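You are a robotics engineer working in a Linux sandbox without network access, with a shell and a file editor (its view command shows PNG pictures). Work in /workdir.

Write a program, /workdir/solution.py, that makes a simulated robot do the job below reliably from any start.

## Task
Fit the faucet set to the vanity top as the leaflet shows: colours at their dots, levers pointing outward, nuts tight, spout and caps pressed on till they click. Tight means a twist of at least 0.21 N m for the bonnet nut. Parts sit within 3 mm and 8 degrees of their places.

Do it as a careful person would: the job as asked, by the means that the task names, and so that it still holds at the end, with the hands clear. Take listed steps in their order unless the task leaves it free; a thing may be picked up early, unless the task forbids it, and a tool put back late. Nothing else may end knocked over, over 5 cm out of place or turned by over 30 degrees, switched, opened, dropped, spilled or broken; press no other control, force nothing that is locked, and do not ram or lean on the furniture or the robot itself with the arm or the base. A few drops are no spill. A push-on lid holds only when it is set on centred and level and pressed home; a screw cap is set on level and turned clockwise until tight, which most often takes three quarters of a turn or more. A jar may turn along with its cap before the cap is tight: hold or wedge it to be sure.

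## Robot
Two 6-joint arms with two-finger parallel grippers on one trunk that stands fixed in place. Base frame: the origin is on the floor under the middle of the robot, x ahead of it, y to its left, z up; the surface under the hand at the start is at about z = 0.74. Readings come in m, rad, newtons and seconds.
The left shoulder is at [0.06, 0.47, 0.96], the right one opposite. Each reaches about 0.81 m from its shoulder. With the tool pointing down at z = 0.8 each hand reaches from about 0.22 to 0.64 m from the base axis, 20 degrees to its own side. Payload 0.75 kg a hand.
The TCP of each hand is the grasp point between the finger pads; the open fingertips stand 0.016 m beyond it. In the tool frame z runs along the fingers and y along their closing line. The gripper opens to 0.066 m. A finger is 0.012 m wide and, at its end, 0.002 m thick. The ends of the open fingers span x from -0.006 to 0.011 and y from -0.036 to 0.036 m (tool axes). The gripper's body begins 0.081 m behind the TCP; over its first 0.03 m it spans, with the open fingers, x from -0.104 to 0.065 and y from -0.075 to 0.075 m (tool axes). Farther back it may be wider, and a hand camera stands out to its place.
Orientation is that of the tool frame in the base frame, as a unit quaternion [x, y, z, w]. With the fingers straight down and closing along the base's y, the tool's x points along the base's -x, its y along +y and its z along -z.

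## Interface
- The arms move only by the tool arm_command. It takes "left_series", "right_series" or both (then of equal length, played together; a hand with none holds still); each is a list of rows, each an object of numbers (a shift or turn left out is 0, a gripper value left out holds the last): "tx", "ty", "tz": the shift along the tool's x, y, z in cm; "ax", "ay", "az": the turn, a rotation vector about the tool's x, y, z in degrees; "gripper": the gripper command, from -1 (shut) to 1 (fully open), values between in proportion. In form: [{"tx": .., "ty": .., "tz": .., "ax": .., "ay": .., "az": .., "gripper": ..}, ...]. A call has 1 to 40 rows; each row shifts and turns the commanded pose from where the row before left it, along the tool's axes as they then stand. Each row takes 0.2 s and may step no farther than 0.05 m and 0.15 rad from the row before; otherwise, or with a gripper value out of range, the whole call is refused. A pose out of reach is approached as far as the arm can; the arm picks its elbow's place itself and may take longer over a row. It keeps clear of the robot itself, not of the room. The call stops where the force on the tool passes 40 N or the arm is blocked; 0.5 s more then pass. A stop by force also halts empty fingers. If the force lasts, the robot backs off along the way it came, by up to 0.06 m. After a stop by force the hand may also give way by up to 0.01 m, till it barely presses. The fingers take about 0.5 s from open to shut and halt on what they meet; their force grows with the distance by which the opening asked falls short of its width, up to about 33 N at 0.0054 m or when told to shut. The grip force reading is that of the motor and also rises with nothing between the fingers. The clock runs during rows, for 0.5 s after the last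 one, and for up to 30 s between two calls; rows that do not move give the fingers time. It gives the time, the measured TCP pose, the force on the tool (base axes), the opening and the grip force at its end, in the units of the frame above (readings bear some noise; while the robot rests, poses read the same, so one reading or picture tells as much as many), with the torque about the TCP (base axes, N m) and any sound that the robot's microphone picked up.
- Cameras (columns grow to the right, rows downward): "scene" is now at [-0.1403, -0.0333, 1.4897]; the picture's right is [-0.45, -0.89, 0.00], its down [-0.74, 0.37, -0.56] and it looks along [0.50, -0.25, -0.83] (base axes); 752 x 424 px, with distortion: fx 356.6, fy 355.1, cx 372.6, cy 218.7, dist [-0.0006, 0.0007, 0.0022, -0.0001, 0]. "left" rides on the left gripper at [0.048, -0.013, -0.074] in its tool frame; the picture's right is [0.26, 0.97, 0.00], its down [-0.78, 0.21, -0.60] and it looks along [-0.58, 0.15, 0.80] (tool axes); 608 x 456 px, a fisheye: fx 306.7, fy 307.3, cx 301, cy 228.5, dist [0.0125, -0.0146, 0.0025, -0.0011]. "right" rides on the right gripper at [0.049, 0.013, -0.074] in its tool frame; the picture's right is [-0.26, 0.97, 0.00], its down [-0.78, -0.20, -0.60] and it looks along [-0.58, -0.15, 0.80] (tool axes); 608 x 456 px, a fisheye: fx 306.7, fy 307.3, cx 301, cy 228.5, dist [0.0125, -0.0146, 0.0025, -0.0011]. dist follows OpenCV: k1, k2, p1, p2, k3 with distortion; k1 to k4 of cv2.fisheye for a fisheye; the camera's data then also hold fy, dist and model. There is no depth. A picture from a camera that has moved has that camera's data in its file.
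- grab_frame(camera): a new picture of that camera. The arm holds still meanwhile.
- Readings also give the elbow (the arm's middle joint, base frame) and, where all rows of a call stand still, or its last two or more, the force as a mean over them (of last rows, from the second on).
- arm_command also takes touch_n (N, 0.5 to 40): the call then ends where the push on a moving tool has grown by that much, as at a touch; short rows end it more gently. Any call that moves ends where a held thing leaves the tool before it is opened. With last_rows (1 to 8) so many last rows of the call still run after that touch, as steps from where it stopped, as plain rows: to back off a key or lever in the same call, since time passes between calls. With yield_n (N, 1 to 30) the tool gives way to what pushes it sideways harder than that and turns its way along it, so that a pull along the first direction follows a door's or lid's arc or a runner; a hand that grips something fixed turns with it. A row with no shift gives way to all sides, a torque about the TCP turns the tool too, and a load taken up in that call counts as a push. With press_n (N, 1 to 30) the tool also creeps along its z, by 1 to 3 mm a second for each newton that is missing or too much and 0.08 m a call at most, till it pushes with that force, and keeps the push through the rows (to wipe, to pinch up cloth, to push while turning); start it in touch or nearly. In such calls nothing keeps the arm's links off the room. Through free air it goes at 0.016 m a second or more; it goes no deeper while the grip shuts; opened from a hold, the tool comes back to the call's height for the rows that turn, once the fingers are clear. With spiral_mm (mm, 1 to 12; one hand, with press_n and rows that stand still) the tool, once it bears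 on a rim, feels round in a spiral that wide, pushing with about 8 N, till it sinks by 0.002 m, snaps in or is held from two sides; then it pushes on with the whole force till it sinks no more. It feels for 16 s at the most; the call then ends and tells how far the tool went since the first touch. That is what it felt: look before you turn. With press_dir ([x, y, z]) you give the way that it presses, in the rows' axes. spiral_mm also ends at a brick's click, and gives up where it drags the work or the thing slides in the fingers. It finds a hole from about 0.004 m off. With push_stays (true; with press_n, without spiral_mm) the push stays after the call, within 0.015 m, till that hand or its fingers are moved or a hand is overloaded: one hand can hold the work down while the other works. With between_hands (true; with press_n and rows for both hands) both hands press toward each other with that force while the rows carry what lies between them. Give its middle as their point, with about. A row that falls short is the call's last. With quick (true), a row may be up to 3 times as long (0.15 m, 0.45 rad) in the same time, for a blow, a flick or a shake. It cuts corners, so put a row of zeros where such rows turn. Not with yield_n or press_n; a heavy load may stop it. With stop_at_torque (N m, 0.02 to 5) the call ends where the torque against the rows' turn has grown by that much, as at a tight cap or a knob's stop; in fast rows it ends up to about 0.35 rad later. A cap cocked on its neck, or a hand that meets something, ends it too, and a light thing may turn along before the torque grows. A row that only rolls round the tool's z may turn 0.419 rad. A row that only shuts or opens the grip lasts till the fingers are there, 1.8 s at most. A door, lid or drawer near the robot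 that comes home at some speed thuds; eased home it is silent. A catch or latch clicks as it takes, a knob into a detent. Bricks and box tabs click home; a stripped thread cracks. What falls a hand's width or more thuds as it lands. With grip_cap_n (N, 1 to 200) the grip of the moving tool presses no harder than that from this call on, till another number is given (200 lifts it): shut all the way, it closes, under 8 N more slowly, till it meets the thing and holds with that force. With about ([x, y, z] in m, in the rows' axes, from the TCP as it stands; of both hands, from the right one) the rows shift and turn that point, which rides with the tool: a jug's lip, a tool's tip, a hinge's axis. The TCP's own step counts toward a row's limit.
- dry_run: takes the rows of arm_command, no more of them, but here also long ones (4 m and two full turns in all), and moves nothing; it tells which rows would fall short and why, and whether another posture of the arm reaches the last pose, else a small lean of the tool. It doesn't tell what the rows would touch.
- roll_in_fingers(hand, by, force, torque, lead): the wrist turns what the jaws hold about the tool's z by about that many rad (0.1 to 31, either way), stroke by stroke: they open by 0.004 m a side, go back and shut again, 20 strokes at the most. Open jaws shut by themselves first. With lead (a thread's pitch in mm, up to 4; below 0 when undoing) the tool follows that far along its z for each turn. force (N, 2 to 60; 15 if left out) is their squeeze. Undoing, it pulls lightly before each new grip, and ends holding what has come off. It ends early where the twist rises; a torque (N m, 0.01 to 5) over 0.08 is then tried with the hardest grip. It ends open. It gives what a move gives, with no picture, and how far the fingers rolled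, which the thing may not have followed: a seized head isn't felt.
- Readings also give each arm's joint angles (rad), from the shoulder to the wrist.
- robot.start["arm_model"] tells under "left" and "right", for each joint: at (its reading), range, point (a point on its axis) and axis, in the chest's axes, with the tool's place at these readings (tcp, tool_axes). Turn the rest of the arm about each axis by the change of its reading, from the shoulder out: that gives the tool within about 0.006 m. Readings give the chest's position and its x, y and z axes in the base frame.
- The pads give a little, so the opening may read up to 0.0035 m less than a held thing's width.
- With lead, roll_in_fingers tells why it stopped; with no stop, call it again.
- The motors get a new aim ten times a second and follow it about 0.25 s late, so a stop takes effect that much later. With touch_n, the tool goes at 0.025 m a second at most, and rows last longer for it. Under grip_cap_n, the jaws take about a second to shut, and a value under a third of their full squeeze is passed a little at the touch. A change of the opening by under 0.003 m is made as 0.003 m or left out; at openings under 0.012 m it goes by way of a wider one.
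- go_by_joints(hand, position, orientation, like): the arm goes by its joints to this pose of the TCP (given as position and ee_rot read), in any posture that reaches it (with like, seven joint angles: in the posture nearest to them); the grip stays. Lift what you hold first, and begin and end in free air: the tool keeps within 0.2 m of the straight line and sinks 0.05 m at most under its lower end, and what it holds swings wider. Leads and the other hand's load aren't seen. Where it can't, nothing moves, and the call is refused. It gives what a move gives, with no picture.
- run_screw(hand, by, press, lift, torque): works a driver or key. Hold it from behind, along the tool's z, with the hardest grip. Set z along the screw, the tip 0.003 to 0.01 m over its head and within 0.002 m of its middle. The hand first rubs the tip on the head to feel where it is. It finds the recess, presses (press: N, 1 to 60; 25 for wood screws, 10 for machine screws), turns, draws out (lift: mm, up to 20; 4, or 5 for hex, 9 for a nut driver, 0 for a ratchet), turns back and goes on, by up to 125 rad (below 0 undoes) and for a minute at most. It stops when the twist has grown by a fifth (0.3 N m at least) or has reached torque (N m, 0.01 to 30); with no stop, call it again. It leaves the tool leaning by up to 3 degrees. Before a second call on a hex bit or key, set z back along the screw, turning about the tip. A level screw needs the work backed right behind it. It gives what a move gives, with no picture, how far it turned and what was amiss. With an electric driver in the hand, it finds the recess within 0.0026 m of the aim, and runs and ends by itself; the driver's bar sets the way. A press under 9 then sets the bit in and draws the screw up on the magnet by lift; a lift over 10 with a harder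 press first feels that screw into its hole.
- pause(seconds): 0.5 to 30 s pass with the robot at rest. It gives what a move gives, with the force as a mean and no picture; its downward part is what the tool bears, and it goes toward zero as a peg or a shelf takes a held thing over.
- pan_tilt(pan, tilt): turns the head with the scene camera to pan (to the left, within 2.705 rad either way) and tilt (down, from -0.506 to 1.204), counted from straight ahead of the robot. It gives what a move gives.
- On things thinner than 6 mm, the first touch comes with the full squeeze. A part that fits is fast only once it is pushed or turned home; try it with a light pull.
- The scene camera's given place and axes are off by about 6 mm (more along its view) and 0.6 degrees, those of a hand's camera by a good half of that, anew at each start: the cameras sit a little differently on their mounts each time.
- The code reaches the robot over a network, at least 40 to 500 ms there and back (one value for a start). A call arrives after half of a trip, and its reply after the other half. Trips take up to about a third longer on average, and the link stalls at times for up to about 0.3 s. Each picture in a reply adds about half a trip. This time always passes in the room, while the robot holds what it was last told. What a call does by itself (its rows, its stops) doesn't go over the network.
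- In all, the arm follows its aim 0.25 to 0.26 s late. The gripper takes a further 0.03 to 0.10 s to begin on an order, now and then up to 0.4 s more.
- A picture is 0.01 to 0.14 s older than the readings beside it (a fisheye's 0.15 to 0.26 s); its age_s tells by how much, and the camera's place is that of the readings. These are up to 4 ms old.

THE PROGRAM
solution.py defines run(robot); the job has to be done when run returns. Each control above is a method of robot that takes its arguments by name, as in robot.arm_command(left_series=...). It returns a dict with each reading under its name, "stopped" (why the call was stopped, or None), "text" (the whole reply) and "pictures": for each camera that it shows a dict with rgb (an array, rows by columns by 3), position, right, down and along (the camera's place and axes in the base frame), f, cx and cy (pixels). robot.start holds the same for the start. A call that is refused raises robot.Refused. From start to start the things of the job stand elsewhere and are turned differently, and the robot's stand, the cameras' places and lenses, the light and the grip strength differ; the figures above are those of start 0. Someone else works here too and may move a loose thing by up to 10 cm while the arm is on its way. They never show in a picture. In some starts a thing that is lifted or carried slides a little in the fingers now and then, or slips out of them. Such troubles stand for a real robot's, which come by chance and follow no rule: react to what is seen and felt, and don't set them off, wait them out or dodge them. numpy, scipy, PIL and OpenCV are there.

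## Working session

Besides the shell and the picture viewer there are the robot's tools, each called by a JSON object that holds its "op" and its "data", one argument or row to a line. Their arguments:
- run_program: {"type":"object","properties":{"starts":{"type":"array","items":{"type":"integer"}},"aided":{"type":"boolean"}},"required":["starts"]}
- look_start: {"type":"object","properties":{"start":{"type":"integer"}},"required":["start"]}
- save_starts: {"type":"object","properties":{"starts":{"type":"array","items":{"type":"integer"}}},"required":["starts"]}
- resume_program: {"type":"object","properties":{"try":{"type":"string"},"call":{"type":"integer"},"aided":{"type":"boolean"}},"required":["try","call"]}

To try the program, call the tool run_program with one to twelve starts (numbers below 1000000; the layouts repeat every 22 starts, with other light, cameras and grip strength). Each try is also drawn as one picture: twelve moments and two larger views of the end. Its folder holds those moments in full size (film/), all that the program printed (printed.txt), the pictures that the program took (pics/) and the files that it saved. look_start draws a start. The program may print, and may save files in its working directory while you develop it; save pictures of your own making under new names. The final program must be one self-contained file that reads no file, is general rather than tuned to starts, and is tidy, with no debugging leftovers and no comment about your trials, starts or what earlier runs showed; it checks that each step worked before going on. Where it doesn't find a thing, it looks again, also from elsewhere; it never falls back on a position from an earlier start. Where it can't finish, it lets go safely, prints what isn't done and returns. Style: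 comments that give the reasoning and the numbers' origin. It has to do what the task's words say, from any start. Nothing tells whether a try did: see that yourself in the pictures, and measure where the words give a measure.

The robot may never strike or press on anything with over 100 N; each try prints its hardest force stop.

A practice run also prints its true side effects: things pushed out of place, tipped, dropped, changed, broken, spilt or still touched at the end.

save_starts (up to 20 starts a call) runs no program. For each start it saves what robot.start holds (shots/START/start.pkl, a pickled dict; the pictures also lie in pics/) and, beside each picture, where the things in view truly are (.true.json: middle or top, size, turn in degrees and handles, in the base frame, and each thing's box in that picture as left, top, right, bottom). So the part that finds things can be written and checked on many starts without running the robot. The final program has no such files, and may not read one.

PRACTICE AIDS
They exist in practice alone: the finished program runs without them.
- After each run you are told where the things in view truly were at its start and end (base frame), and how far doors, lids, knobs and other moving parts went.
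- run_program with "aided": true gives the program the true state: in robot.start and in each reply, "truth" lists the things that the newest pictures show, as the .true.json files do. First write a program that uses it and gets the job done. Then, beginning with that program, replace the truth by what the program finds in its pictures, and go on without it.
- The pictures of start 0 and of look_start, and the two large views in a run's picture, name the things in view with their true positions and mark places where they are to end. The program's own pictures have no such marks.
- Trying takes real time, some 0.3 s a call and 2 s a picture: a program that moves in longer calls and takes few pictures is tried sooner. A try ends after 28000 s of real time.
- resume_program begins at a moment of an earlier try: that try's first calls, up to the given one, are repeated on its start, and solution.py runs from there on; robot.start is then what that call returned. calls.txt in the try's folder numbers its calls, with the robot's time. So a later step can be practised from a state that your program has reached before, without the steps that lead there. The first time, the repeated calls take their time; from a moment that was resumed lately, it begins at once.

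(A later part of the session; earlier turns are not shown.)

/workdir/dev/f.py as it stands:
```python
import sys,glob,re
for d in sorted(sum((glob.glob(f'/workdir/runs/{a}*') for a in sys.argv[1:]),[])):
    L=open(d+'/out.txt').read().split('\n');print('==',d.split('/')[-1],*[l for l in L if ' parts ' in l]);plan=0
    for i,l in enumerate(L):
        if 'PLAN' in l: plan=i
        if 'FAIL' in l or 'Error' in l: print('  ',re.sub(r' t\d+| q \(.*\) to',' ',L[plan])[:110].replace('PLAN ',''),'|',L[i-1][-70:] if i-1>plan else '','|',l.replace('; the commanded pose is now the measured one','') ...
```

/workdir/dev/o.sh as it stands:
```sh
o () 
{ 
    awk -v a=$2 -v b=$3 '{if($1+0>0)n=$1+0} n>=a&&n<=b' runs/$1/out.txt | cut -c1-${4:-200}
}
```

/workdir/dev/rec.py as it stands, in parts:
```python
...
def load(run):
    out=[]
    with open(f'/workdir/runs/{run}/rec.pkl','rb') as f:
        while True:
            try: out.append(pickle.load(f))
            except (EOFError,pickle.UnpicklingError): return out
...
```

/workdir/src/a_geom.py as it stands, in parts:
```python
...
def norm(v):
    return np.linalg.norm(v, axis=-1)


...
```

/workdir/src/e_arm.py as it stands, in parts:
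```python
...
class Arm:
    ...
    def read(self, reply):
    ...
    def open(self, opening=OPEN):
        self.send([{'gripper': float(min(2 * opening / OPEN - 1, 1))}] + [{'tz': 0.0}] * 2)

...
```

{"op": "run_program", "data": {
  "starts": [132,133,139,146,147,148,149,150,151,152,153,154],
  "aided": true
}}

```text
start 132: the program ran to its end; ended at 1770 s after 1006 calls; force stops 0; side effects: none; picture: runs/039_start132/film.png
truly, at the start (base frame, m): red-banded cartridge middle [0.458, -0.014, 0.782], turned -122.0 degrees; handle bell middle [0.362, 0.064, 0.763], turned -74.0 degrees; faucet lever middle [0.528, -0.6, 0.766], turned -97.0 degrees; blue-banded cartridge middle [0.522, 0.088, 0.782], turned -122.0 degrees; handle bell middle [0.34, -0.662, 0.763], turned -75.0 degrees; faucet lever middle [0.607, -0.61, 0.766], turned -97.0 degrees; base ring middle [0.238, -0.037, 0.744], turned -73.0 degrees; base ring middle [0.23, 0.096, 0.744], turned -101.0 degrees; seal sleeve middle [0.294, 0.074, 0.749], turned -76.0 degrees; lift pin middle [0.49, 0.037, 0.79], turned -122.0 degrees; drain stopper middle [0.342, -0.769, 0.762], turned -77.0 degrees; bonnet nut middle [0.362, -0.069, 0.749], turned -70.0 degrees; red index cap middle [0.235, -0.691, 0.747], turned -88.0 degrees; blue index cap middle [0.334, 0.164, 0.747], turned -57.0 degrees; faucet spout middle [0.557, -0.704, 0.829], turned -97.0 degrees; drilled block middle [0.49, 0.037, 0.754], turned -122.0 degrees
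truly, at the end (base frame, m): handle bell middle [0.428, -0.198, 0.856], turned -89.0 degrees; faucet lever middle [0.428, -0.169, 0.887], turned 89.0 degrees; handle bell middle [0.428, -0.401, 0.856], turned -28.0 degrees; faucet lever middle [0.428, -0.432, 0.887], turned -88.0 degrees; base ring middle [0.428, -0.199, 0.829], turned -88.0 degrees; base ring middle [0.428, -0.402, 0.829], turned 14.0 degrees; base ring middle [0.428, -0.3, 0.829], turned 139.0 degrees; seal sleeve middle [0.428, -0.3, 0.839], turned -76.0 degrees; lift pin middle [0.467, -0.3, 0.869], turned -136.0 degrees; drain stopper middle [0.31, -0.299, 0.77], turned -2.0 degrees; red index cap middle [0.428, -0.199, 0.902], turned 17.0 degrees; blue index cap middle [0.428, -0.402, 0.902], turned -119.0 degrees; faucet spout middle [0.39, -0.3, 0.904], turned -90.0 degrees

start 133: the program ran to its end; ended at 2372 s after 1265 calls; force stops 0; side effects: none; picture: runs/039_start133/film.png
truly, at the start (base frame, m): red-banded cartridge middle [0.632, 0.121, 0.782], turned -81.0 degrees; handle bell middle [0.512, 0.147, 0.763], turned -93.0 degrees; faucet lever middle [0.553, -0.499, 0.766], turned -90.0 degrees; blue-banded cartridge middle [0.613, 0.24, 0.782], turned -81.0 degrees; handle bell middle [0.412, -0.563, 0.763], turned -75.0 degrees; faucet lever middle [0.633, -0.499, 0.766], turned -90.0 degrees; base ring middle [0.404, 0.098, 0.744], turned -89.0 degrees; base ring middle [0.402, 0.199, 0.744], turned -74.0 degrees; seal sleeve middle [0.3, 0.152, 0.749], turned -99.0 degrees; lift pin middle [0.623, 0.18, 0.79], turned -81.0 degrees; drain stopper middle [0.44, -0.685, 0.762], turned -57.0 degrees; bonnet nut middle [0.511, 0.053, 0.749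], turned -118.0 degrees; red index cap middle [0.398, -0.629, 0.747], turned -93.0 degrees; blue index cap middle [0.498, 0.281, 0.747], turned -94.0 degrees; faucet spout middle [0.596, -0.599, 0.829], turned -90.0 degrees; drilled block middle [0.623, 0.18, 0.754], turned -81.0 degrees
truly, at the end (base frame, m): handle bell middle [0.527, -0.099, 0.856], turned -93.0 degrees; faucet lever middle [0.527, -0.069, 0.887], turned 90.0 degrees; handle bell middle [0.528, -0.301, 0.856], turned -45.0 degrees; faucet lever middle [0.528, -0.332, 0.887], turned -89.0 degrees; base ring middle [0.528, -0.098, 0.829], turned -133.0 degrees; base ring middle [0.529, -0.301, 0.829], turned -162.0 degrees; base ring middle [0.528, -0.2, 0.829], turned -119.0 degrees; lift pin middle [0.567, -0.202, 0.869], turned 46.0 degrees; drain stopper middle [0.41, -0.2, 0.77], turned -3.0 degrees; red index cap middle [0.527, -0.099, 0.902], turned 41.0 degrees; blue index cap middle [0.527, -0.302, 0.902], turned -128.0 degrees; faucet spout middle [0.49, -0.2, 0.904], turned -90.0 degrees; peg board middle [0.591, -0.539, 0.766], turned -89.0 degrees

start 139: the program ran to its end; ended at 2132 s after 1240 calls; force stops 0; side effects: none; picture: runs/039_start139/film.png
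truly, at the start (base frame, m): red-banded cartridge middle [0.609, 0.134, 0.782], turned -88.0 degrees; handle bell middle [0.415, 0.198, 0.763], turned -107.0 degrees; faucet lever middle [0.498, -0.487, 0.766], turned -92.0 degrees; blue-banded cartridge middle [0.604, 0.254, 0.782], turned -88.0 degrees; handle bell middle [0.371, -0.517, 0.763], turned -102.0 degrees; faucet lever middle [0.577, -0.49, 0.766], turned -92.0 degrees; base ring middle [0.313, 0.112, 0.744], turned -79.0 degrees; base ring middle [0.256, -0.413, 0.744], turned -109.0 degrees; base ring middle [0.321, 0.266, 0.744], turned -108.0 degrees; seal sleeve middle [0.24, 0.153, 0.749], turned -74.0 degrees; lift pin middle [0.607, 0.194, 0.79], turned -88.0 degrees; drain stopper middle [0.417, -0.6, 0.762], turned -65.0 degrees; bonnet nut middle [0.491, 0.168, 0.749], turned -78.0 degrees; red index cap middle [0.328, -0.448, 0.747], turned -58.0 degrees; bonnet nut middle [0.409, -0.403, 0.749], turned -101.0 degrees; blue index cap middle [0.407, 0.271, 0.747], turned -79.0 degrees
truly, at the end (base frame, m): handle bell middle [0.478, -0.049, 0.856], turned -99.0 degrees; faucet lever middle [0.479, -0.019, 0.887], turned 90.0 degrees; handle bell middle [0.478, -0.252, 0.856], turned -73.0 degrees; faucet lever middle [0.478, -0.282, 0.887], turned -89.0 degrees; base ring middle [0.479, -0.048, 0.829], turned -62.0 degrees; base ring middle [0.478, -0.252, 0.829], turned -2.0 degrees; base ring middle [0.478, -0.151, 0.829], turned -166.0 degrees; lift pin middle [0.518, -0.151, 0.869], turned 137.0 degrees; drain stopper middle [0.359, -0.15, 0.77], turned -6.0 degrees; red index cap middle [0.478, -0.049, 0.902], turned -89.0 degrees; blue index cap middle [0.477, -0.252, 0.902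], turned -138.0 degrees; faucet spout middle [0.44, -0.15, 0.904], turned -89.0 degrees; peg board middle [0.535, -0.528, 0.766], turned -92.0 degrees

start 146: the program ran to its end; ended at 2394 s after 1037 calls; force stops 1, the hardest at 40 N; side effects: none; picture: runs/039_start146/film.png
truly, at the start (base frame, m): red-banded cartridge middle [0.62, 0.084, 0.782], turned -90.0 degrees; handle bell middle [0.508, 0.154, 0.763], turned -118.0 degrees; faucet lever middle [0.609, -0.522, 0.766], turned -97.0 degrees; blue-banded cartridge middle [0.621, 0.204, 0.782], turned -90.0 degrees; handle bell middle [0.483, -0.455, 0.763], turned -79.0 degrees; faucet lever middle [0.688, -0.532, 0.766], turned -97.0 degrees; base ring middle [0.435, 0.039, 0.744], turned -104.0 degrees; base ring middle [0.301, -0.515, 0.744], turned -100.0 degrees; base ring middle [0.396, 0.131, 0.744], turned -74.0 degrees; seal sleeve middle [0.326, 0.166, 0.749], turned -68.0 degrees; lift pin middle [0.62, 0.144, 0.79], turned -90.0 degrees; drain stopper middle [0.491, -0.63, 0.762], turned -73.0 degrees; bonnet nut middle [0.517, 0.06, 0.749], turned -80.0 degrees; red index cap middle [0.298, -0.606, 0.747], turned -76.0 degrees; bonnet nut middle [0.405, -0.526, 0.749], turned -56.0 degrees; blue index cap middle [0.397, 0.241, 0.747], turned -73.0 degrees
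truly, at the end (base frame, m): handle bell middle [0.527, -0.098, 0.856], turned -150.0 degrees; faucet lever middle [0.528, -0.069, 0.886], turned 89.0 degrees; handle bell middle [0.528, -0.302, 0.856], turned -18.0 degrees; faucet lever middle [0.69, -0.421, 0.748], turned 168.0 degrees; base ring middle [0.527, -0.098, 0.829], turned -91.0 degrees; base ring middle [0.528, -0.302, 0.829], turned -65.0 degrees; base ring middle [0.528, -0.199, 0.829], turned -115.0 degrees; seal sleeve middle [0.528, -0.2, 0.839], turned -112.0 degrees; lift pin middle [0.618, 0.146, 0.79], turned -89.0 degrees; drain stopper middle [0.491, -0.63, 0.762], turned -73.0 degrees; blue index cap middle [0.397, 0.241, 0.747], turned -73.0 degrees; faucet spout middle [0.637, -0.626, 0.829], turned -96.0 degrees; peg board middle [0.642, -0.567, 0.766], turned -96.0 degrees; leaflet middle [0.82, -0.209, 0.873], turned -86.0 degrees

start 147: the program ran to its end; ended at 1825 s after 990 calls; force stops 0; side effects: none; picture: runs/039_start147/film.png
truly, at the start (base frame, m): red-banded cartridge middle [0.531, 0.065, 0.782], turned -88.0 degrees; handle bell middle [0.439, 0.104, 0.763], turned -129.0 degrees; faucet lever middle [0.561, -0.551, 0.766], turned -117.0 degrees; blue-banded cartridge middle [0.527, 0.185, 0.782], turned -88.0 degrees; handle bell middle [0.415, -0.612, 0.763], turned -100.0 degrees; faucet lever middle [0.632, -0.588, 0.766], turned -117.0 degrees; base ring middle [0.339, -0.001, 0.744], turned -126.0 degrees; base ring middle [0.251, -0.552, 0.744], turned -77.0 degrees; base ring middle [0.338, 0.12, 0.744], turned -56.0 degrees; seal sleeve middle [0.231, 0.11, 0.749], turned -85.0 degrees; lift pin middle [0.529, 0.125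, 0.79], turned -88.0 degrees; drain stopper middle [0.342, -0.667, 0.762], turned -92.0 degrees; bonnet nut middle [0.421, -0.004, 0.749], turned -121.0 degrees; red index cap middle [0.268, -0.623, 0.747], turned -110.0 degrees; blue index cap middle [0.42, 0.187, 0.747], turned -104.0 degrees; faucet spout middle [0.552, -0.659, 0.829], turned -117.0 degrees
truly, at the end (base frame, m): handle bell middle [0.478, -0.148, 0.856], turned -146.0 degrees; faucet lever middle [0.477, -0.119, 0.887], turned 91.0 degrees; handle bell middle [0.478, -0.351, 0.856], turned -28.0 degrees; faucet lever middle [0.478, -0.382, 0.887], turned -89.0 degrees; base ring middle [0.478, -0.148, 0.829], turned 98.0 degrees; base ring middle [0.479, -0.351, 0.829], turned -15.0 degrees; base ring middle [0.477, -0.25, 0.829], turned -82.0 degrees; lift pin middle [0.515, -0.25, 0.869], turned -46.0 degrees; drain stopper middle [0.36, -0.25, 0.77], turned -17.0 degrees; red index cap middle [0.478, -0.149, 0.902], turned -36.0 degrees; blue index cap middle [0.477, -0.351, 0.902], turned -179.0 degrees; faucet spout middle [0.44, -0.25, 0.904], turned -89.0 degrees

start 148: the program ran to its end; ended at 1868 s after 976 calls; force stops 0; side effects: none; picture: runs/039_start148/film.png
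truly, at the start (base frame, m): red-banded cartridge middle [0.588, -0.166, 0.782], turned -76.0 degrees; handle bell middle [0.449, 0.011, 0.763], turned -77.0 degrees; faucet lever middle [0.554, -0.653, 0.766], turned -110.0 degrees; blue-banded cartridge middle [0.559, -0.049, 0.782], turned -76.0 degrees; faucet lever middle [0.629, -0.681, 0.766], turned -110.0 degrees; base ring middle [0.333, -0.086, 0.744], turned -117.0 degrees; base ring middle [0.311, -0.652, 0.744], turned -62.0 degrees; base ring middle [0.322, 0.072, 0.744], turned -90.0 degrees; seal sleeve middle [0.263, -0.011, 0.749], turned -83.0 degrees; lift pin middle [0.573, -0.108, 0.79], turned -76.0 degrees; drain stopper middle [0.422, -0.671, 0.762], turned -77.0 degrees; bonnet nut middle [0.425, -0.079, 0.749], turned -59.0 degrees; red index cap middle [0.349, -0.747, 0.747], turned -128.0 degrees; blue index cap middle [0.476, -0.047, 0.747], turned -65.0 degrees; faucet spout middle [0.56, -0.761, 0.829], turned -110.0 degrees; drilled block middle [0.573, -0.108, 0.754], turned -76.0 degrees
truly, at the end (base frame, m): red-banded cartridge middle [0.478, -0.249, 0.867], turned -74.0 degrees; handle bell middle [0.478, -0.248, 0.856], turned -93.0 degrees; faucet lever middle [0.478, -0.219, 0.887], turned 90.0 degrees; blue-banded cartridge middle [0.478, -0.452, 0.867], turned -97.0 degrees; handle bell middle [0.479, -0.452, 0.856], turned -11.0 degrees; faucet lever middle [0.48, -0.482, 0.887], turned -87.0 degrees; base ring middle [0.479, -0.248, 0.829], turned -177.0 degrees; base ring middle [0.478, -0.452, 0.829], turned -36.0 degrees; base ring middle [0.477, -0.35, 0.829], turned -135.0 degrees; seal sleeve middle [0.478, -0.35, 0.839], turned -65.0 degrees; lift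 pin middle [0.517, -0.35, 0.869], turned -90.0 degrees; drain stopper middle [0.36, -0.35, 0.77], turned -48.0 degrees; bonnet nut middle [0.478, -0.248, 0.853], turned -86.0 degrees; red index cap middle [0.478, -0.249, 0.902], turned -51.0 degrees; blue index cap middle [0.478, -0.452, 0.902], turned -108.0 degrees; faucet spout middle [0.44, -0.35, 0.904], turned -89.0 degrees

start 149: the program ran to its end; ended at 1785 s after 1024 calls; force stops 0; side effects: none; picture: runs/039_start149/film.png
truly, at the start (base frame, m): red-banded cartridge middle [0.589, 0.063, 0.782], turned -85.0 degrees; handle bell middle [0.43, 0.1, 0.763], turned -106.0 degrees; faucet lever middle [0.495, -0.555, 0.766], turned -95.0 degrees; blue-banded cartridge middle [0.578, 0.183, 0.782], turned -85.0 degrees; handle bell middle [0.358, -0.597, 0.763], turned -95.0 degrees; faucet lever middle [0.575, -0.562, 0.766], turned -95.0 degrees; base ring middle [0.286, 0.014, 0.744], turned -91.0 degrees; base ring middle [0.292, -0.513, 0.744], turned -92.0 degrees; base ring middle [0.345, 0.106, 0.744], turned -111.0 degrees; seal sleeve middle [0.235, 0.107, 0.749], turned -93.0 degrees; lift pin middle [0.583, 0.123, 0.79], turned -85.0 degrees; drain stopper middle [0.374, -0.7, 0.762], turned -64.0 degrees; bonnet nut middle [0.4, 0.005, 0.749], turned -71.0 degrees; red index cap middle [0.233, -0.65, 0.747], turned -97.0 degrees; blue index cap middle [0.365, 0.22, 0.747], turned -76.0 degrees; faucet spout middle [0.529, -0.658, 0.829], turned -95.0 degrees
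truly, at the end (base frame, m): handle bell middle [0.478, -0.148, 0.856], turned -119.0 degrees; faucet lever middle [0.478, -0.119, 0.887], turned 89.0 degrees; handle bell middle [0.478, -0.352, 0.856], turned -50.0 degrees; faucet lever middle [0.478, -0.382, 0.887], turned -89.0 degrees; base ring middle [0.478, -0.148, 0.829], turned 134.0 degrees; base ring middle [0.478, -0.352, 0.829], turned 13.0 degrees; base ring middle [0.478, -0.251, 0.829], turned -136.0 degrees; lift pin middle [0.518, -0.249, 0.869], turned 106.0 degrees; drain stopper middle [0.36, -0.25, 0.77], turned 11.0 degrees; red index cap middle [0.478, -0.149, 0.902], turned 10.0 degrees; blue index cap middle [0.478, -0.352, 0.902], turned -166.0 degrees; faucet spout middle [0.44, -0.25, 0.904], turned -90.0 degrees; peg board middle [0.53, -0.598, 0.766], turned -95.0 degrees

start 150: the program ran to its end; ended at 1605 s after 921 calls; force stops 0; side effects: none; picture: runs/039_start150/film.png
truly, at the start (base frame, m): red-banded cartridge middle [0.532, -0.11, 0.782], turned -76.0 degrees; handle bell middle [0.411, 0.004, 0.763], turned -67.0 degrees; faucet lever middle [0.525, -0.682, 0.766], turned -116.0 degrees; blue-banded cartridge middle [0.503, 0.006, 0.782], turned -76.0 degrees; handle bell middle [0.361, -0.726, 0.763], turned -85.0 degrees; faucet lever middle [0.596, -0.717, 0.766], turned -116.0 degrees; base ring middle [0.313, -0.096, 0.744], turned -105.0 degrees; base ring middle [0.287, 0.05, 0.744], turned -102.0 degrees; seal sleeve middle [0.262, -0.033, 0.749], turned -75.0 degrees; lift pin middle [0.518, -0.052, 0.79], turned -76.0 degrees; drain stopper middle [0.337, -0.814, 0.762], turned -119.0 degrees; bonnet nut middle [0.423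, -0.108, 0.749], turned -110.0 degrees; red index cap middle [0.255, -0.767, 0.747], turned -67.0 degrees; blue index cap middle [0.382, 0.068, 0.747], turned -95.0 degrees; faucet spout middle [0.519, -0.79, 0.829], turned -116.0 degrees; drilled block middle [0.518, -0.052, 0.754], turned -76.0 degrees
truly, at the end (base frame, m): red-banded cartridge middle [0.478, -0.249, 0.867], turned -120.0 degrees; handle bell middle [0.478, -0.249, 0.856], turned -82.0 degrees; faucet lever middle [0.478, -0.219, 0.887], turned 89.0 degrees; blue-banded cartridge middle [0.478, -0.451, 0.867], turned -104.0 degrees; handle bell middle [0.478, -0.451, 0.856], turned -22.0 degrees; faucet lever middle [0.479, -0.482, 0.887], turned -87.0 degrees; base ring middle [0.478, -0.249, 0.829], turned -166.0 degrees; base ring middle [0.479, -0.452, 0.829], turned -7.0 degrees; base ring middle [0.479, -0.35, 0.829], turned -162.0 degrees; seal sleeve middle [0.477, -0.35, 0.839], turned -60.0 degrees; lift pin middle [0.516, -0.351, 0.869], turned -105.0 degrees; drain stopper middle [0.359, -0.349, 0.77], turned -59.0 degrees; bonnet nut middle [0.478, -0.248, 0.853], turned 179.0 degrees; red index cap middle [0.478, -0.249, 0.902], turned 20.0 degrees; blue index cap middle [0.478, -0.451, 0.902], turned -155.0 degrees; faucet spout middle [0.44, -0.35, 0.904], turned -90.0 degrees

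start 151: the program ran to its end; ended at 1898 s after 1017 calls; force stops 0; side effects: none; picture: runs/039_start151/film.png
truly, at the start (base frame, m): red-banded cartridge middle [0.577, -0.014, 0.782], turned -61.0 degrees; handle bell middle [0.433, 0.028, 0.763], turned -95.0 degrees; faucet lever middle [0.589, -0.639, 0.766], turned -123.0 degrees; blue-banded cartridge middle [0.518, 0.091, 0.782], turned -61.0 degrees; handle bell middle [0.435, -0.748, 0.763], turned -58.0 degrees; faucet lever middle [0.656, -0.683, 0.766], turned -123.0 degrees; base ring middle [0.353, -0.115, 0.744], turned -108.0 degrees; base ring middle [0.296, -0.632, 0.744], turned -66.0 degrees; base ring middle [0.313, 0.04, 0.744], turned -101.0 degrees; seal sleeve middle [0.236, -0.034, 0.749], turned -114.0 degrees; lift pin middle [0.547, 0.038, 0.79], turned -61.0 degrees; drain stopper middle [0.302, -0.79, 0.762], turned -87.0 degrees; bonnet nut middle [0.435, -0.076, 0.749], turned -97.0 degrees; red index cap middle [0.245, -0.71, 0.747], turned -73.0 degrees; bonnet nut middle [0.408, -0.621, 0.749], turned -127.0 degrees; blue index cap middle [0.373, 0.027, 0.747], turned -59.0 degrees
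truly, at the end (base frame, m): red-banded cartridge middle [0.477, -0.249, 0.867], turned -76.0 degrees; handle bell middle [0.478, -0.248, 0.856], turned -126.0 degrees; faucet lever middle [0.478, -0.219, 0.887], turned 88.0 degrees; blue-banded cartridge middle [0.477, -0.452, 0.867], turned -137.0 degrees; handle bell middle [0.478, -0.452, 0.856], turned -28.0 degrees; faucet lever middle [0.478, -0.482, 0.887], turned -88.0 degrees; base ring middle [0.478, -0.248, 0.829], turned 164.0 degrees; base ring middle [0.478, -0.452, 0.829], turned 8.0 degrees; base ring middle [0.478, -0.349, 0.829], turned -116.0 degrees; seal sleeve middle [0.478, -0.35, 0.839], turned 91.0 degrees; lift pin middle [0.517, -0.35, 0.869], turned -73.0 degrees; drain stopper middle [0.359, -0.35, 0.77], turned -13.0 degrees; bonnet nut middle [0.478, -0.248, 0.853], turned -113.0 degrees; red index cap middle [0.477, -0.249, 0.902], turned 18.0 degrees; blue index cap middle [0.477, -0.452, 0.902], turned -119.0 degrees; faucet spout middle [0.44, -0.35, 0.904], turned -90.0 degrees

start 152: the program ran to its end; ended at 1795 s after 1027 calls; force stops 0; side effects: none; picture: runs/039_start152/film.png
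truly, at the start (base frame, m): red-banded cartridge middle [0.559, -0.027, 0.782], turned -101.0 degrees; handle bell middle [0.443, -0.033, 0.763], turned -112.0 degrees; faucet lever middle [0.459, -0.617, 0.766], turned -72.0 degrees; blue-banded cartridge middle [0.581, 0.091, 0.782], turned -101.0 degrees; handle bell middle [0.357, -0.652, 0.763], turned -98.0 degrees; faucet lever middle [0.535, -0.592, 0.766], turned -72.0 degrees; base ring middle [0.213, -0.03, 0.744], turned -86.0 degrees; base ring middle [0.293, -0.56, 0.744], turned -95.0 degrees; base ring middle [0.353, 0.068, 0.744], turned -84.0 degrees; seal sleeve middle [0.251, 0.041, 0.749], turned -107.0 degrees; lift pin middle [0.57, 0.032, 0.79], turned -101.0 degrees; drain stopper middle [0.281, -0.671, 0.762], turned -92.0 degrees; bonnet nut middle [0.358, -0.001, 0.749], turned -70.0 degrees; red index cap middle [0.219, -0.665, 0.747], turned -112.0 degrees; bonnet nut middle [0.22, -0.533, 0.749], turned -108.0 degrees; blue index cap middle [0.452, 0.104, 0.747], turned -105.0 degrees
truly, at the end (base frame, m): handle bell middle [0.429, -0.198, 0.856], turned -158.0 degrees; faucet lever middle [0.428, -0.432, 0.887], turned -89.0 degrees; handle bell middle [0.428, -0.402, 0.856], turned -53.0 degrees; faucet lever middle [0.429, -0.169, 0.887], turned 90.0 degrees; base ring middle [0.429, -0.198, 0.829], turned 110.0 degrees; base ring middle [0.428, -0.401, 0.829], turned 9.0 degrees; base ring middle [0.428, -0.299, 0.829], turned -115.0 degrees; seal sleeve middle [0.428, -0.3, 0.839], turned 136.0 degrees; lift pin middle [0.467, -0.3, 0.869], turned -105.0 degrees; drain stopper middle [0.31, -0.3, 0.77], turned -32.0 degrees; red index cap middle [0.428, -0.199, 0.902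], turned -67.0 degrees; blue index cap middle [0.427, -0.402, 0.902], turned -180.0 degrees; faucet spout middle [0.39, -0.3, 0.904], turned -89.0 degrees; peg board middle [0.509, -0.642, 0.766], turned -71.0 degrees

start 153: the program ran to its end; ended at 2020 s after 1090 calls; force stops 0; side effects: none; picture: runs/039_start153/film.png
truly, at the start (base frame, m): red-banded cartridge middle [0.558, -0.007, 0.782], turned -101.0 degrees; handle bell middle [0.41, 0.13, 0.763], turned -97.0 degrees; faucet lever middle [0.545, -0.568, 0.766], turned -107.0 degrees; blue-banded cartridge middle [0.581, 0.111, 0.782], turned -101.0 degrees; handle bell middle [0.368, -0.596, 0.763], turned -83.0 degrees; faucet lever middle [0.621, -0.591, 0.766], turned -107.0 degrees; base ring middle [0.307, 0.015, 0.744], turned -58.0 degrees; base ring middle [0.284, -0.562, 0.744], turned -73.0 degrees; base ring middle [0.313, 0.164, 0.744], turned -119.0 degrees; seal sleeve middle [0.239, 0.051, 0.749], turned -91.0 degrees; lift pin middle [0.569, 0.052, 0.79], turned -101.0 degrees; drain stopper middle [0.254, -0.711, 0.762], turned -94.0 degrees; bonnet nut middle [0.448, 0.042, 0.749], turned -103.0 degrees; red index cap middle [0.344, -0.662, 0.747], turned -104.0 degrees; blue index cap middle [0.523, 0.194, 0.747], turned -68.0 degrees; faucet spout middle [0.556, -0.676, 0.829], turned -107.0 degrees
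truly, at the end (base frame, m): handle bell middle [0.478, -0.148, 0.856], turned -99.0 degrees; faucet lever middle [0.477, -0.119, 0.887], turned 91.0 degrees; handle bell middle [0.478, -0.351, 0.856], turned -52.0 degrees; faucet lever middle [0.478, -0.381, 0.887], turned -89.0 degrees; base ring middle [0.478, -0.148, 0.829], turned -33.0 degrees; base ring middle [0.478, -0.352, 0.829], turned -44.0 degrees; base ring middle [0.478, -0.25, 0.829], turned -135.0 degrees; lift pin middle [0.516, -0.249, 0.869], turned -43.0 degrees; drain stopper middle [0.36, -0.249, 0.77], turned -20.0 degrees; red index cap middle [0.477, -0.149, 0.902], turned -32.0 degrees; blue index cap middle [0.477, -0.352, 0.902], turned -173.0 degrees; faucet spout middle [0.44, -0.25, 0.904], turned -90.0 degrees

start 154: the program ran to its end; ended at 1746 s after 1001 calls; force stops 0; side effects: none; picture: runs/039_start154/film.png
truly, at the start (base frame, m): red-banded cartridge middle [0.458, -0.014, 0.782], turned -122.0 degrees; handle bell middle [0.362, 0.064, 0.763], turned -74.0 degrees; faucet lever middle [0.528, -0.6, 0.766], turned -97.0 degrees; blue-banded cartridge middle [0.522, 0.088, 0.782], turned -122.0 degrees; handle bell middle [0.34, -0.662, 0.763], turned -75.0 degrees; faucet lever middle [0.607, -0.61, 0.766], turned -97.0 degrees; base ring middle [0.238, -0.037, 0.744], turned -73.0 degrees; base ring middle [0.295, -0.549, 0.744], turned -91.0 degrees; base ring middle [0.23, 0.096, 0.744], turned -101.0 degrees; seal sleeve middle [0.294, 0.074, 0.749], turned -76.0 degrees; lift pin middle [0.49, 0.037, 0.79], turned -122.0 degrees; drain stopper middle [0.342, -0.769, 0.762], turned -77.0 degrees; bonnet nut middle [0.362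, -0.069, 0.749], turned -70.0 degrees; red index cap middle [0.235, -0.69, 0.747], turned -88.0 degrees; blue index cap middle [0.334, 0.164, 0.747], turned -57.0 degrees; faucet spout middle [0.557, -0.704, 0.829], turned -97.0 degrees
truly, at the end (base frame, m): handle bell middle [0.429, -0.198, 0.856], turned -90.0 degrees; faucet lever middle [0.428, -0.168, 0.887], turned 89.0 degrees; handle bell middle [0.428, -0.401, 0.856], turned -29.0 degrees; faucet lever middle [0.428, -0.431, 0.887], turned -90.0 degrees; base ring middle [0.429, -0.198, 0.829], turned 108.0 degrees; base ring middle [0.429, -0.401, 0.829], turned 14.0 degrees; base ring middle [0.428, -0.299, 0.829], turned 136.0 degrees; lift pin middle [0.468, -0.301, 0.869], turned -136.0 degrees; drain stopper middle [0.31, -0.299, 0.77], turned -2.0 degrees; red index cap middle [0.428, -0.198, 0.902], turned 1.0 degrees; blue index cap middle [0.428, -0.401, 0.902], turned -117.0 degrees; faucet spout middle [0.39, -0.3, 0.904], turned -89.0 degrees
```

```bash
cd /workdir; python3 dev/f.py 039
```

```text
== 039_start132 19 parts [ 0.42 -0.3   0.83]
   669 handle bell (334 -662 740) cost (0.2)  right g0 tilt 0/0  (423 -401 833) | 678   ease (0.4 0.0 0.2)1 680   shut 41.3 of 42.5 11.7 | 681  the handle bell slipped out of the fingers
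== 039_start133 19 parts [ 0.52 -0.2   0.83]
   635 base ring (344 -35 825) cost (0.6)  right g0 tilt 16/0  (523 -103 825) | 645   ease (-0.8 0.0 -0.5)1 648   shut 51.0 of 52.8 3.9 | 650  the base ring slipped out of the fingers
   850 handle bell (293 98 740) cost (0.7)  right g0 tilt 16/0  (523 -103 833) | 859   ease (0.3 -1.2 0.1)1 862   shut 42.9 of 42.5 12.0 | 865  the handle bell slipped out of the fingers
   1085 blue cap (343 -32 825) cost (0.2)  right g0 tilt 0/0  (521 -306 897) | 1089   sight blue cap 0.12/1.00 (-6.7 -2.0 -0.1) | 1089  the blue cap is not where it was
== 039_start139 19 parts [ 0.48 -0.16  0.83]
   820 handle bell (417 194 740) cost (2.1)  left g0 tilt 0/0  (299 16 825) | 824   sight handle bell 0.10/1.00 (1.3 -2.7 0.2) | 824  the handle bell is not where it was
== 039_start146 19 parts [ 0.53 -0.2   0.83]
   186 bonnet nut (349 -30 825) cost (1.2)  right g0 tilt 16/0  (528 -100 849) | 248   ease (0.0 0.2 1.0)-1 250   turn 1:-1 1:8 2:6 2:5 3:6  | 257  the right in row 6 (right hand): the force on the tool passed its limit at 40 N (the readings are from after the st
   948 lever (692 -504 758) cost (1.3)  right g0 tilt 0/-20  (527 -303 879) | 957   ease (-1.3 -0.3 -1.3)2 959   shut 11.7 of 12.0 22.8 | 962  the lever slipped out of the fingers
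   977 lever (721 -431 738) cost (inf)   |  | 977  the lever lies where no hand can grip it
   989 lever (718 -430 755) cost (inf)   |  | 989  the lever lies where no hand can grip it
   1001 lever (720 -430 753) cost (inf)   |  | 1001  the lever lies where no hand can grip it
   1013 lever (721 -433 750) cost (inf)   |  | 1013  the lever lies where no hand can grip it
   1025 lever (720 -430 753) cost (inf)   |  | 1025  the lever lies where no hand can grip it
   1037 lever (720 -430 753) cost (inf)   |   File "/workdir/src/m_job.py", line 424, in persist |     trace('FAIL', trouble)
   1037 lever (720 -430 753) cost (inf)   |   File "<string>", line 15, in trace | RuntimeError: too many: the lever lies where no hand can grip it
== 039_start147 19 parts [ 0.47 -0.25  0.83]
== 039_start148 19 parts [ 0.48 -0.35  0.83]
   108 bonnet nut (423 -75 740) cost (0.4)  right g0 tilt 0/0  (476 -245 849) | 117   ease (-0.4 -0.5 0.9)1 119   shut 31.4 of 32.2 8.8 | 120  the bonnet nut slipped out of the fingers
   135 bonnet nut (422 -77 739) cost (0.4)  right g0 tilt 0/0  (476 -245 849) | 143   ease (-1.0 -1.2 0.2)2 145   shut 31.4 of 32.2 8.4 | 146  the bonnet nut slipped out of the fingers
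== 039_start149 19 parts [ 0.48 -0.25  0.83]
== 039_start150 19 parts [ 0.48 -0.35  0.83]
   448 base ring (313 -97 740) cost (0.3)  right g0 tilt -8/0  (477 -251 825) | 456   ease (-1.8 -1.3 0.7)0 459   shut 51.0 of 52.8 3.9 | 460  the base ring slipped out of the fingers
== 039_start151 19 parts [ 0.48 -0.35  0.83]
   693 lever (605 -617 758) cost (1.3)  right g0.5 tilt 0/0  (478 -251 879) | 701   ease (-1.5 0.8 -0.1)2 703   shut 22.9 of 23.6 17.0 | 704  the lever slipped out of the fingers
== 039_start152 19 parts [ 0.42 -0.3   0.83]
== 039_start153 19 parts [ 0.48 -0.24  0.83]
   548 base ring (307 21 740) cost (0.6)  right g0 tilt -8/0  (479 -143 825) | 557   ease (1.1 0.8 0.3)1 560   shut 51.1 of 52.8 4.8 | 562  the base ring slipped out of the fingers
== 039_start154 19 parts [ 0.42 -0.3   0.83]
```

```bash
cd /workdir; . dev/o.sh; o 039_start146 948 990 200; cat dev/h4.py; python3 dev/h4.py 039_start146 965 967 972 974
```

```text
948   vanity 0.74/0.09 (0.0 -0.1 -0.0)
948   sight lever 0.62/1.00 (-0.6 0.1 -0.1)
948   sits (0.3 0.7 -2.6) (-0.5 4.5 -1.6)
948   done lever | cartridge (527 -99 867) t0 y74.0; bell (527 -98 856) t0 y-150.0; ring (527 -98 829) t0 y-91.0; nut (528 -99 853) t0 y-98.0
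948 PLAN lever (692 -504 758) cost (1.3) t84 right g0 tilt 0/-20 q (-0.1 1.0 1.0 0.0 0.8 -1.6) (0.4 0.3 1.7 -0.2 0.8 -1.1) to (527 -303 879)
951   sight lever 0.64/1.00 (-2.1 1.3 -1.0)
957   ease (-1.3 -0.3 -1.3)2 959   shut 11.7 of 12.0 22.8
962   FAIL the lever slipped out of the fingers
Trying again, as the lever slipped out of the fingers.
967   vanity 0.66/0.33 (0.0 -0.1 0.1)
969   vanity 0.69/0.30 (-0.1 -0.1 -0.0)
971   vanity 0.90/0.14 (-0.3 0.2 -0.0)
971   hunt lever 0.00/0.72(688 -424 749 180) 0.00/0.65(688 -425 749 0) 0.00/0.69(688 -424 749 180)
973   vanity 0.00/0.00 (0.0 -0.0 0.0)
975   vanity 0.00/0.00 (0.0 -0.0 0.0)
977   vanity 0.00/0.00 (0.0 -0.0 0.0)
977   hunt lever 0.00/0.69(689 -425 749 0) 0.00/0.69(689 -424 749 0) 0.00/0.72(689 -424 749 180)
977   sight lever 0.66/1.00 (1.8 -0.9 -2.7)
977   sight lever 0.66/1.00 (0.3 -0.6 -0.7)
977   sight lever 0.55/1.00 (-0.8 1.0 1.0)
977 PLAN lever (721 -431 738) cost (inf) t147 
977 PLAN lever (721 -431 738) cost (inf) t147 
977 PLAN lever (721 -431 738) cost (inf) t147 
977   FAIL the lever lies where no hand can grip it
Trying again, as the lever lies where no hand can grip it.
979   vanity 0.99/0.03 (0.1 -0.0 0.0)
981   vanity 0.88/0.10 (-0.4 0.0 0.1)
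983   vanity 0.92/0.08 (-0.4 -0.2 -0.1)
983   hunt lever 0.00/0.69(690 -424 741 11) 0.00/0.73(688 -424 749 180) 0.00/0.69(690 -424 743 7)
985   vanity 0.00/0.00 (-0.0 -0.0 0.0)
987   vanity 0.00/0.00 (-0.0 -0.0 0.0)
989   vanity 0.00/0.00 (-0.0 -0.0 0.0)
989   hunt lever 0.00/0.69(689 -424 749 180) 0.00/0.62(690 -427 738 15) 0.00/0.62(691 -424 738 15)
989   sight lever 0.67/1.00 (-0.7 1.7 -2.1)
989   sight lever 0.59/1.00 (0.4 -0.0 -0.2)
989   sight lever 0.62/1.00 (-0.1 -0.1 -0.3)
989 PLAN lever (718 -430 755) cost (inf) t213 
989 PLAN lever (718 -430 755) cost (inf) t213 
989 PLAN lever (718 -430 755) cost (inf) t214 
989   FAIL the lever lies where no hand can grip it
Trying again, as the lever lies where no hand can grip it.
import sys;sys.path.insert(0,'/workdir/dev')
import rec,cv2,numpy as np
L=rec.load(sys.argv[1]);ims=[]
for n in map(int,sys.argv[2:]):
    while not L[n][2].get('pictures'): n+=1
    for k,p in rec.decode(L[n][2])['pictures'].items():
        im=np.ascontiguousarray(cv2.resize(p['rgb'],(608,456))[::-1,::-1,::-1]);cv2.putText(im,str(n),(5,20),0,.6,(255,255,255),2);ims.append(im)
c=min(len(ims),3 if len(ims)>4 else 2)
while len(ims)%c: ims.append(ims[0]*0)
cv2.imwrite('/workdir/pics/m1.png',np.vstack([np.hstack(ims[i:i+c]) for i in range(0,len(ims),c)]))
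```

View /workdir/pics/m1.png

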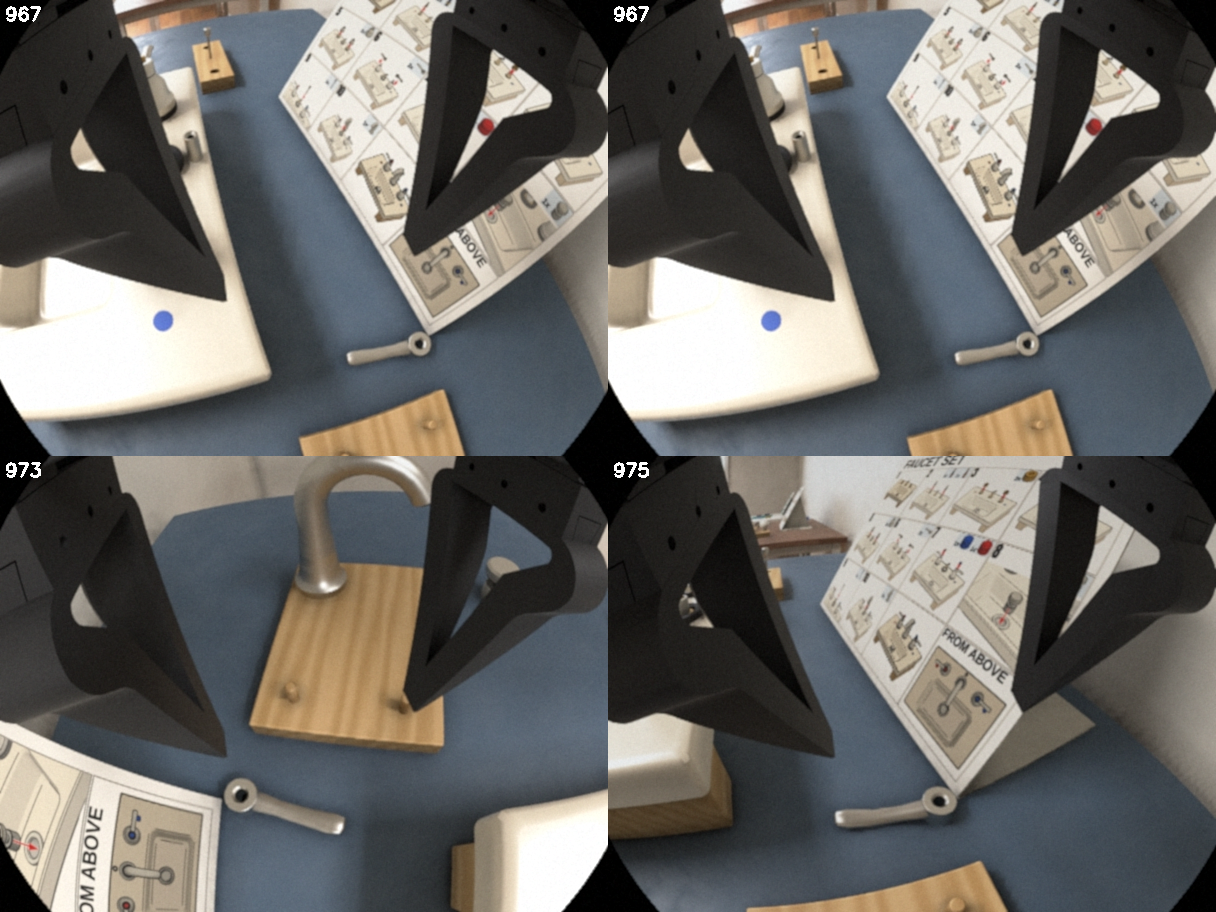

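```bash
cd /workdir; cat dev/ev.py; python3 dev/ev.py 039_start146 lever 957 980
```

```text
"""truth track of a named thing: dev/ev.py run name from to [side]"""
import sys;sys.path.insert(0,'/workdir/dev')
import rec,numpy as np
from scipy.spatial.transform import Rotation
f0=lambda v:'('+' '.join('%.0f'%x for x in v)+')'
def track(L,name,a,b,s='right'):
    last=None
    for i in range(a,min(b+1,len(L))):
        n,k,r=L[i]
        if s+'_position' not in r: continue
        p=np.array(r[s+'_position']);R=Rotation.from_quat(r[s+'_ee_rot']).as_matrix()
        T=[t for t in r.get('truth',[]) if name in t['name']]
        if not T: continue
        t=min(T,key=lambda t:np.linalg.norm(t['centre']-p));c=np.array(t['centre']);rel=(c-p)@R*1000;w=r[s+'_gripper_width']*1000
        key=np.r_[rel,t['tilt'],w];key2=np.r_[c*1000,t['tilt'],w]
        if last is None or (abs(key-last[0]).max()>2.2 and abs(key2-last[1]).max()>1.2) or i==b or 'heard' in r['text']:
            print(i,f0(c*1000),'t%d y%d'%(t['tilt'],t['yaw']),'rel',f0(rel),'w%.1f'%w,'F',f0(r[s+'_force']),*[l for l in r['text'].split('\n') if 'heard' in l]);last=key,key2
if __name__=='__main__':
    track(rec.load(sys.argv[1]),sys.argv[2],int(sys.argv[3]),int(sys.argv[4]),*sys.argv[5:])
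957 (687 -532 765) t2 y-96 rel (10 -1 14) w22.2 F (-6 1 5)
959 (686 -531 765) t3 y-99 rel (9 1 14) w11.7 F (-0 -1 0)
962 (690 -421 748) t180 y168 rel (28 -25 208) w0.0 F (-0 -0 -0) heard: thud
964 (690 -421 748) t180 y168 rel (29 -25 207) w23.1 F (-1 0 -1)
966 (690 -421 748) t180 y168 rel (7 -75 213) w66.0 F (-7 -1 -2)
980 (690 -421 748) t180 y168 rel (-20 19 208) w66.0 F (-19 -6 -3)
```

```bash
cd /workdir; cat > dev/u8.py <<'E'
import glob,re,sys,numpy as np
sys.path.insert(0,'dev');import rec
n=0;heard={}
for d in sorted(sum((glob.glob(f'/workdir/runs/{a}*') for a in sys.argv[1:]),[])):
    T=open(d+'/out.txt',errors='ignore').read();n+=1
    ev=re.findall(r'(\d+)\s+FAIL the (.*?) slipped',T)
    L=rec.load(d.split('/')[-1])
    for l in L:
        for h in re.findall('heard: (.*)',l[2].get('text','')): heard[h]=heard.get(h,0)+1
    for i,name in ev:
        i=int(i);r=L[i][2];side='left' if 'left_series' in L[i][1] else 'right';p=np.array(r[side+'_position'])
        ts=[t for l in L[i:i+8] for t in l[2].get('truth',[]) if name.split()[-1] in t['name'] and 'centre' in t]
        t=min(ts[::-1],key=lambda t:round(np.linalg.norm((t['centre']-p)[:2]),1)) if ts else None
        shut=max(int(k) for k in re.findall(r'(\d+)\s+shut',T) if int(k)<=i);p0=np.array(L[shut][2][side+'_position'])
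        print(d[-12:],name,i-shut,'hand moved %.0f'%(np.linalg.norm(p-p0)*1000),t and 'part moved %.0f tilt %d'%(np.linalg.norm((t['centre']-p0)[:2])*1000,t['tilt']),'thud'*('thud' in r['text']))
print(n,heard)
E
python3 dev/u8.py 030 032 033 034 038 039
```

```text
/030_start44 handle bell 1 hand moved 34 part moved 2 tilt 0 
/030_start64 base ring 19 hand moved 104 part moved 100 tilt 3 
/030_start64 base ring 25 hand moved 22 part moved 3 tilt 11 
/030_start64 base ring 1 hand moved 24 part moved 115 tilt 11 
/030_start64 base ring 2 hand moved 144 part moved 102 tilt 9 
/032_start72 base ring 1 hand moved 31 part moved 14 tilt 0 
/032_start74 handle bell 1 hand moved 34 part moved 4 tilt 0 
/032_start83 lever 1 hand moved 36 part moved 68 tilt 180 
033_start112 base ring 2 hand moved 270 part moved 331 tilt 0 
033_start112 handle bell 2 hand moved 77 part moved 41 tilt 0 
033_start115 base ring 1 hand moved 37 part moved 3 tilt 0 
033_start115 handle bell 2 hand moved 129 part moved 19 tilt 0 
033_start118 seal sleeve 1 hand moved 32 part moved 51 tilt 180 
033_start119 base ring 1 hand moved 29 part moved 8 tilt 0 
034_start128 spout 1 hand moved 47 part moved 32 tilt 0 
034_start137 base ring 2 hand moved 123 part moved 18 tilt 0 
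038_start133 blue cartridge 3 hand moved 115 part moved 207 tilt 98 
038_start134 base ring 1 hand moved 32 part moved 8 tilt 0 
038_start138 handle bell 1 hand moved 35 part moved 6 tilt 0 
038_start145 base ring 2 hand moved 99 part moved 82 tilt 0 
039_start132 handle bell 1 hand moved 35 part moved 6 tilt 0 
039_start133 base ring 2 hand moved 176 part moved 41 tilt 0 
039_start133 handle bell 3 hand moved 143 part moved 32 tilt 0 
039_start146 lever 3 hand moved 226 part moved 101 tilt 180 thud
039_start148 bonnet nut 1 hand moved 28 part moved 11 tilt 0 
039_start148 bonnet nut 1 hand moved 31 part moved 8 tilt 0 
039_start150 base ring 1 hand moved 35 part moved 2 tilt 0 
039_start151 lever 1 hand moved 34 part moved 29 tilt 90 
039_start153 base ring 2 hand moved 138 part moved 14 tilt 0 
72 {'snap': 195, 'thud': 1}
```

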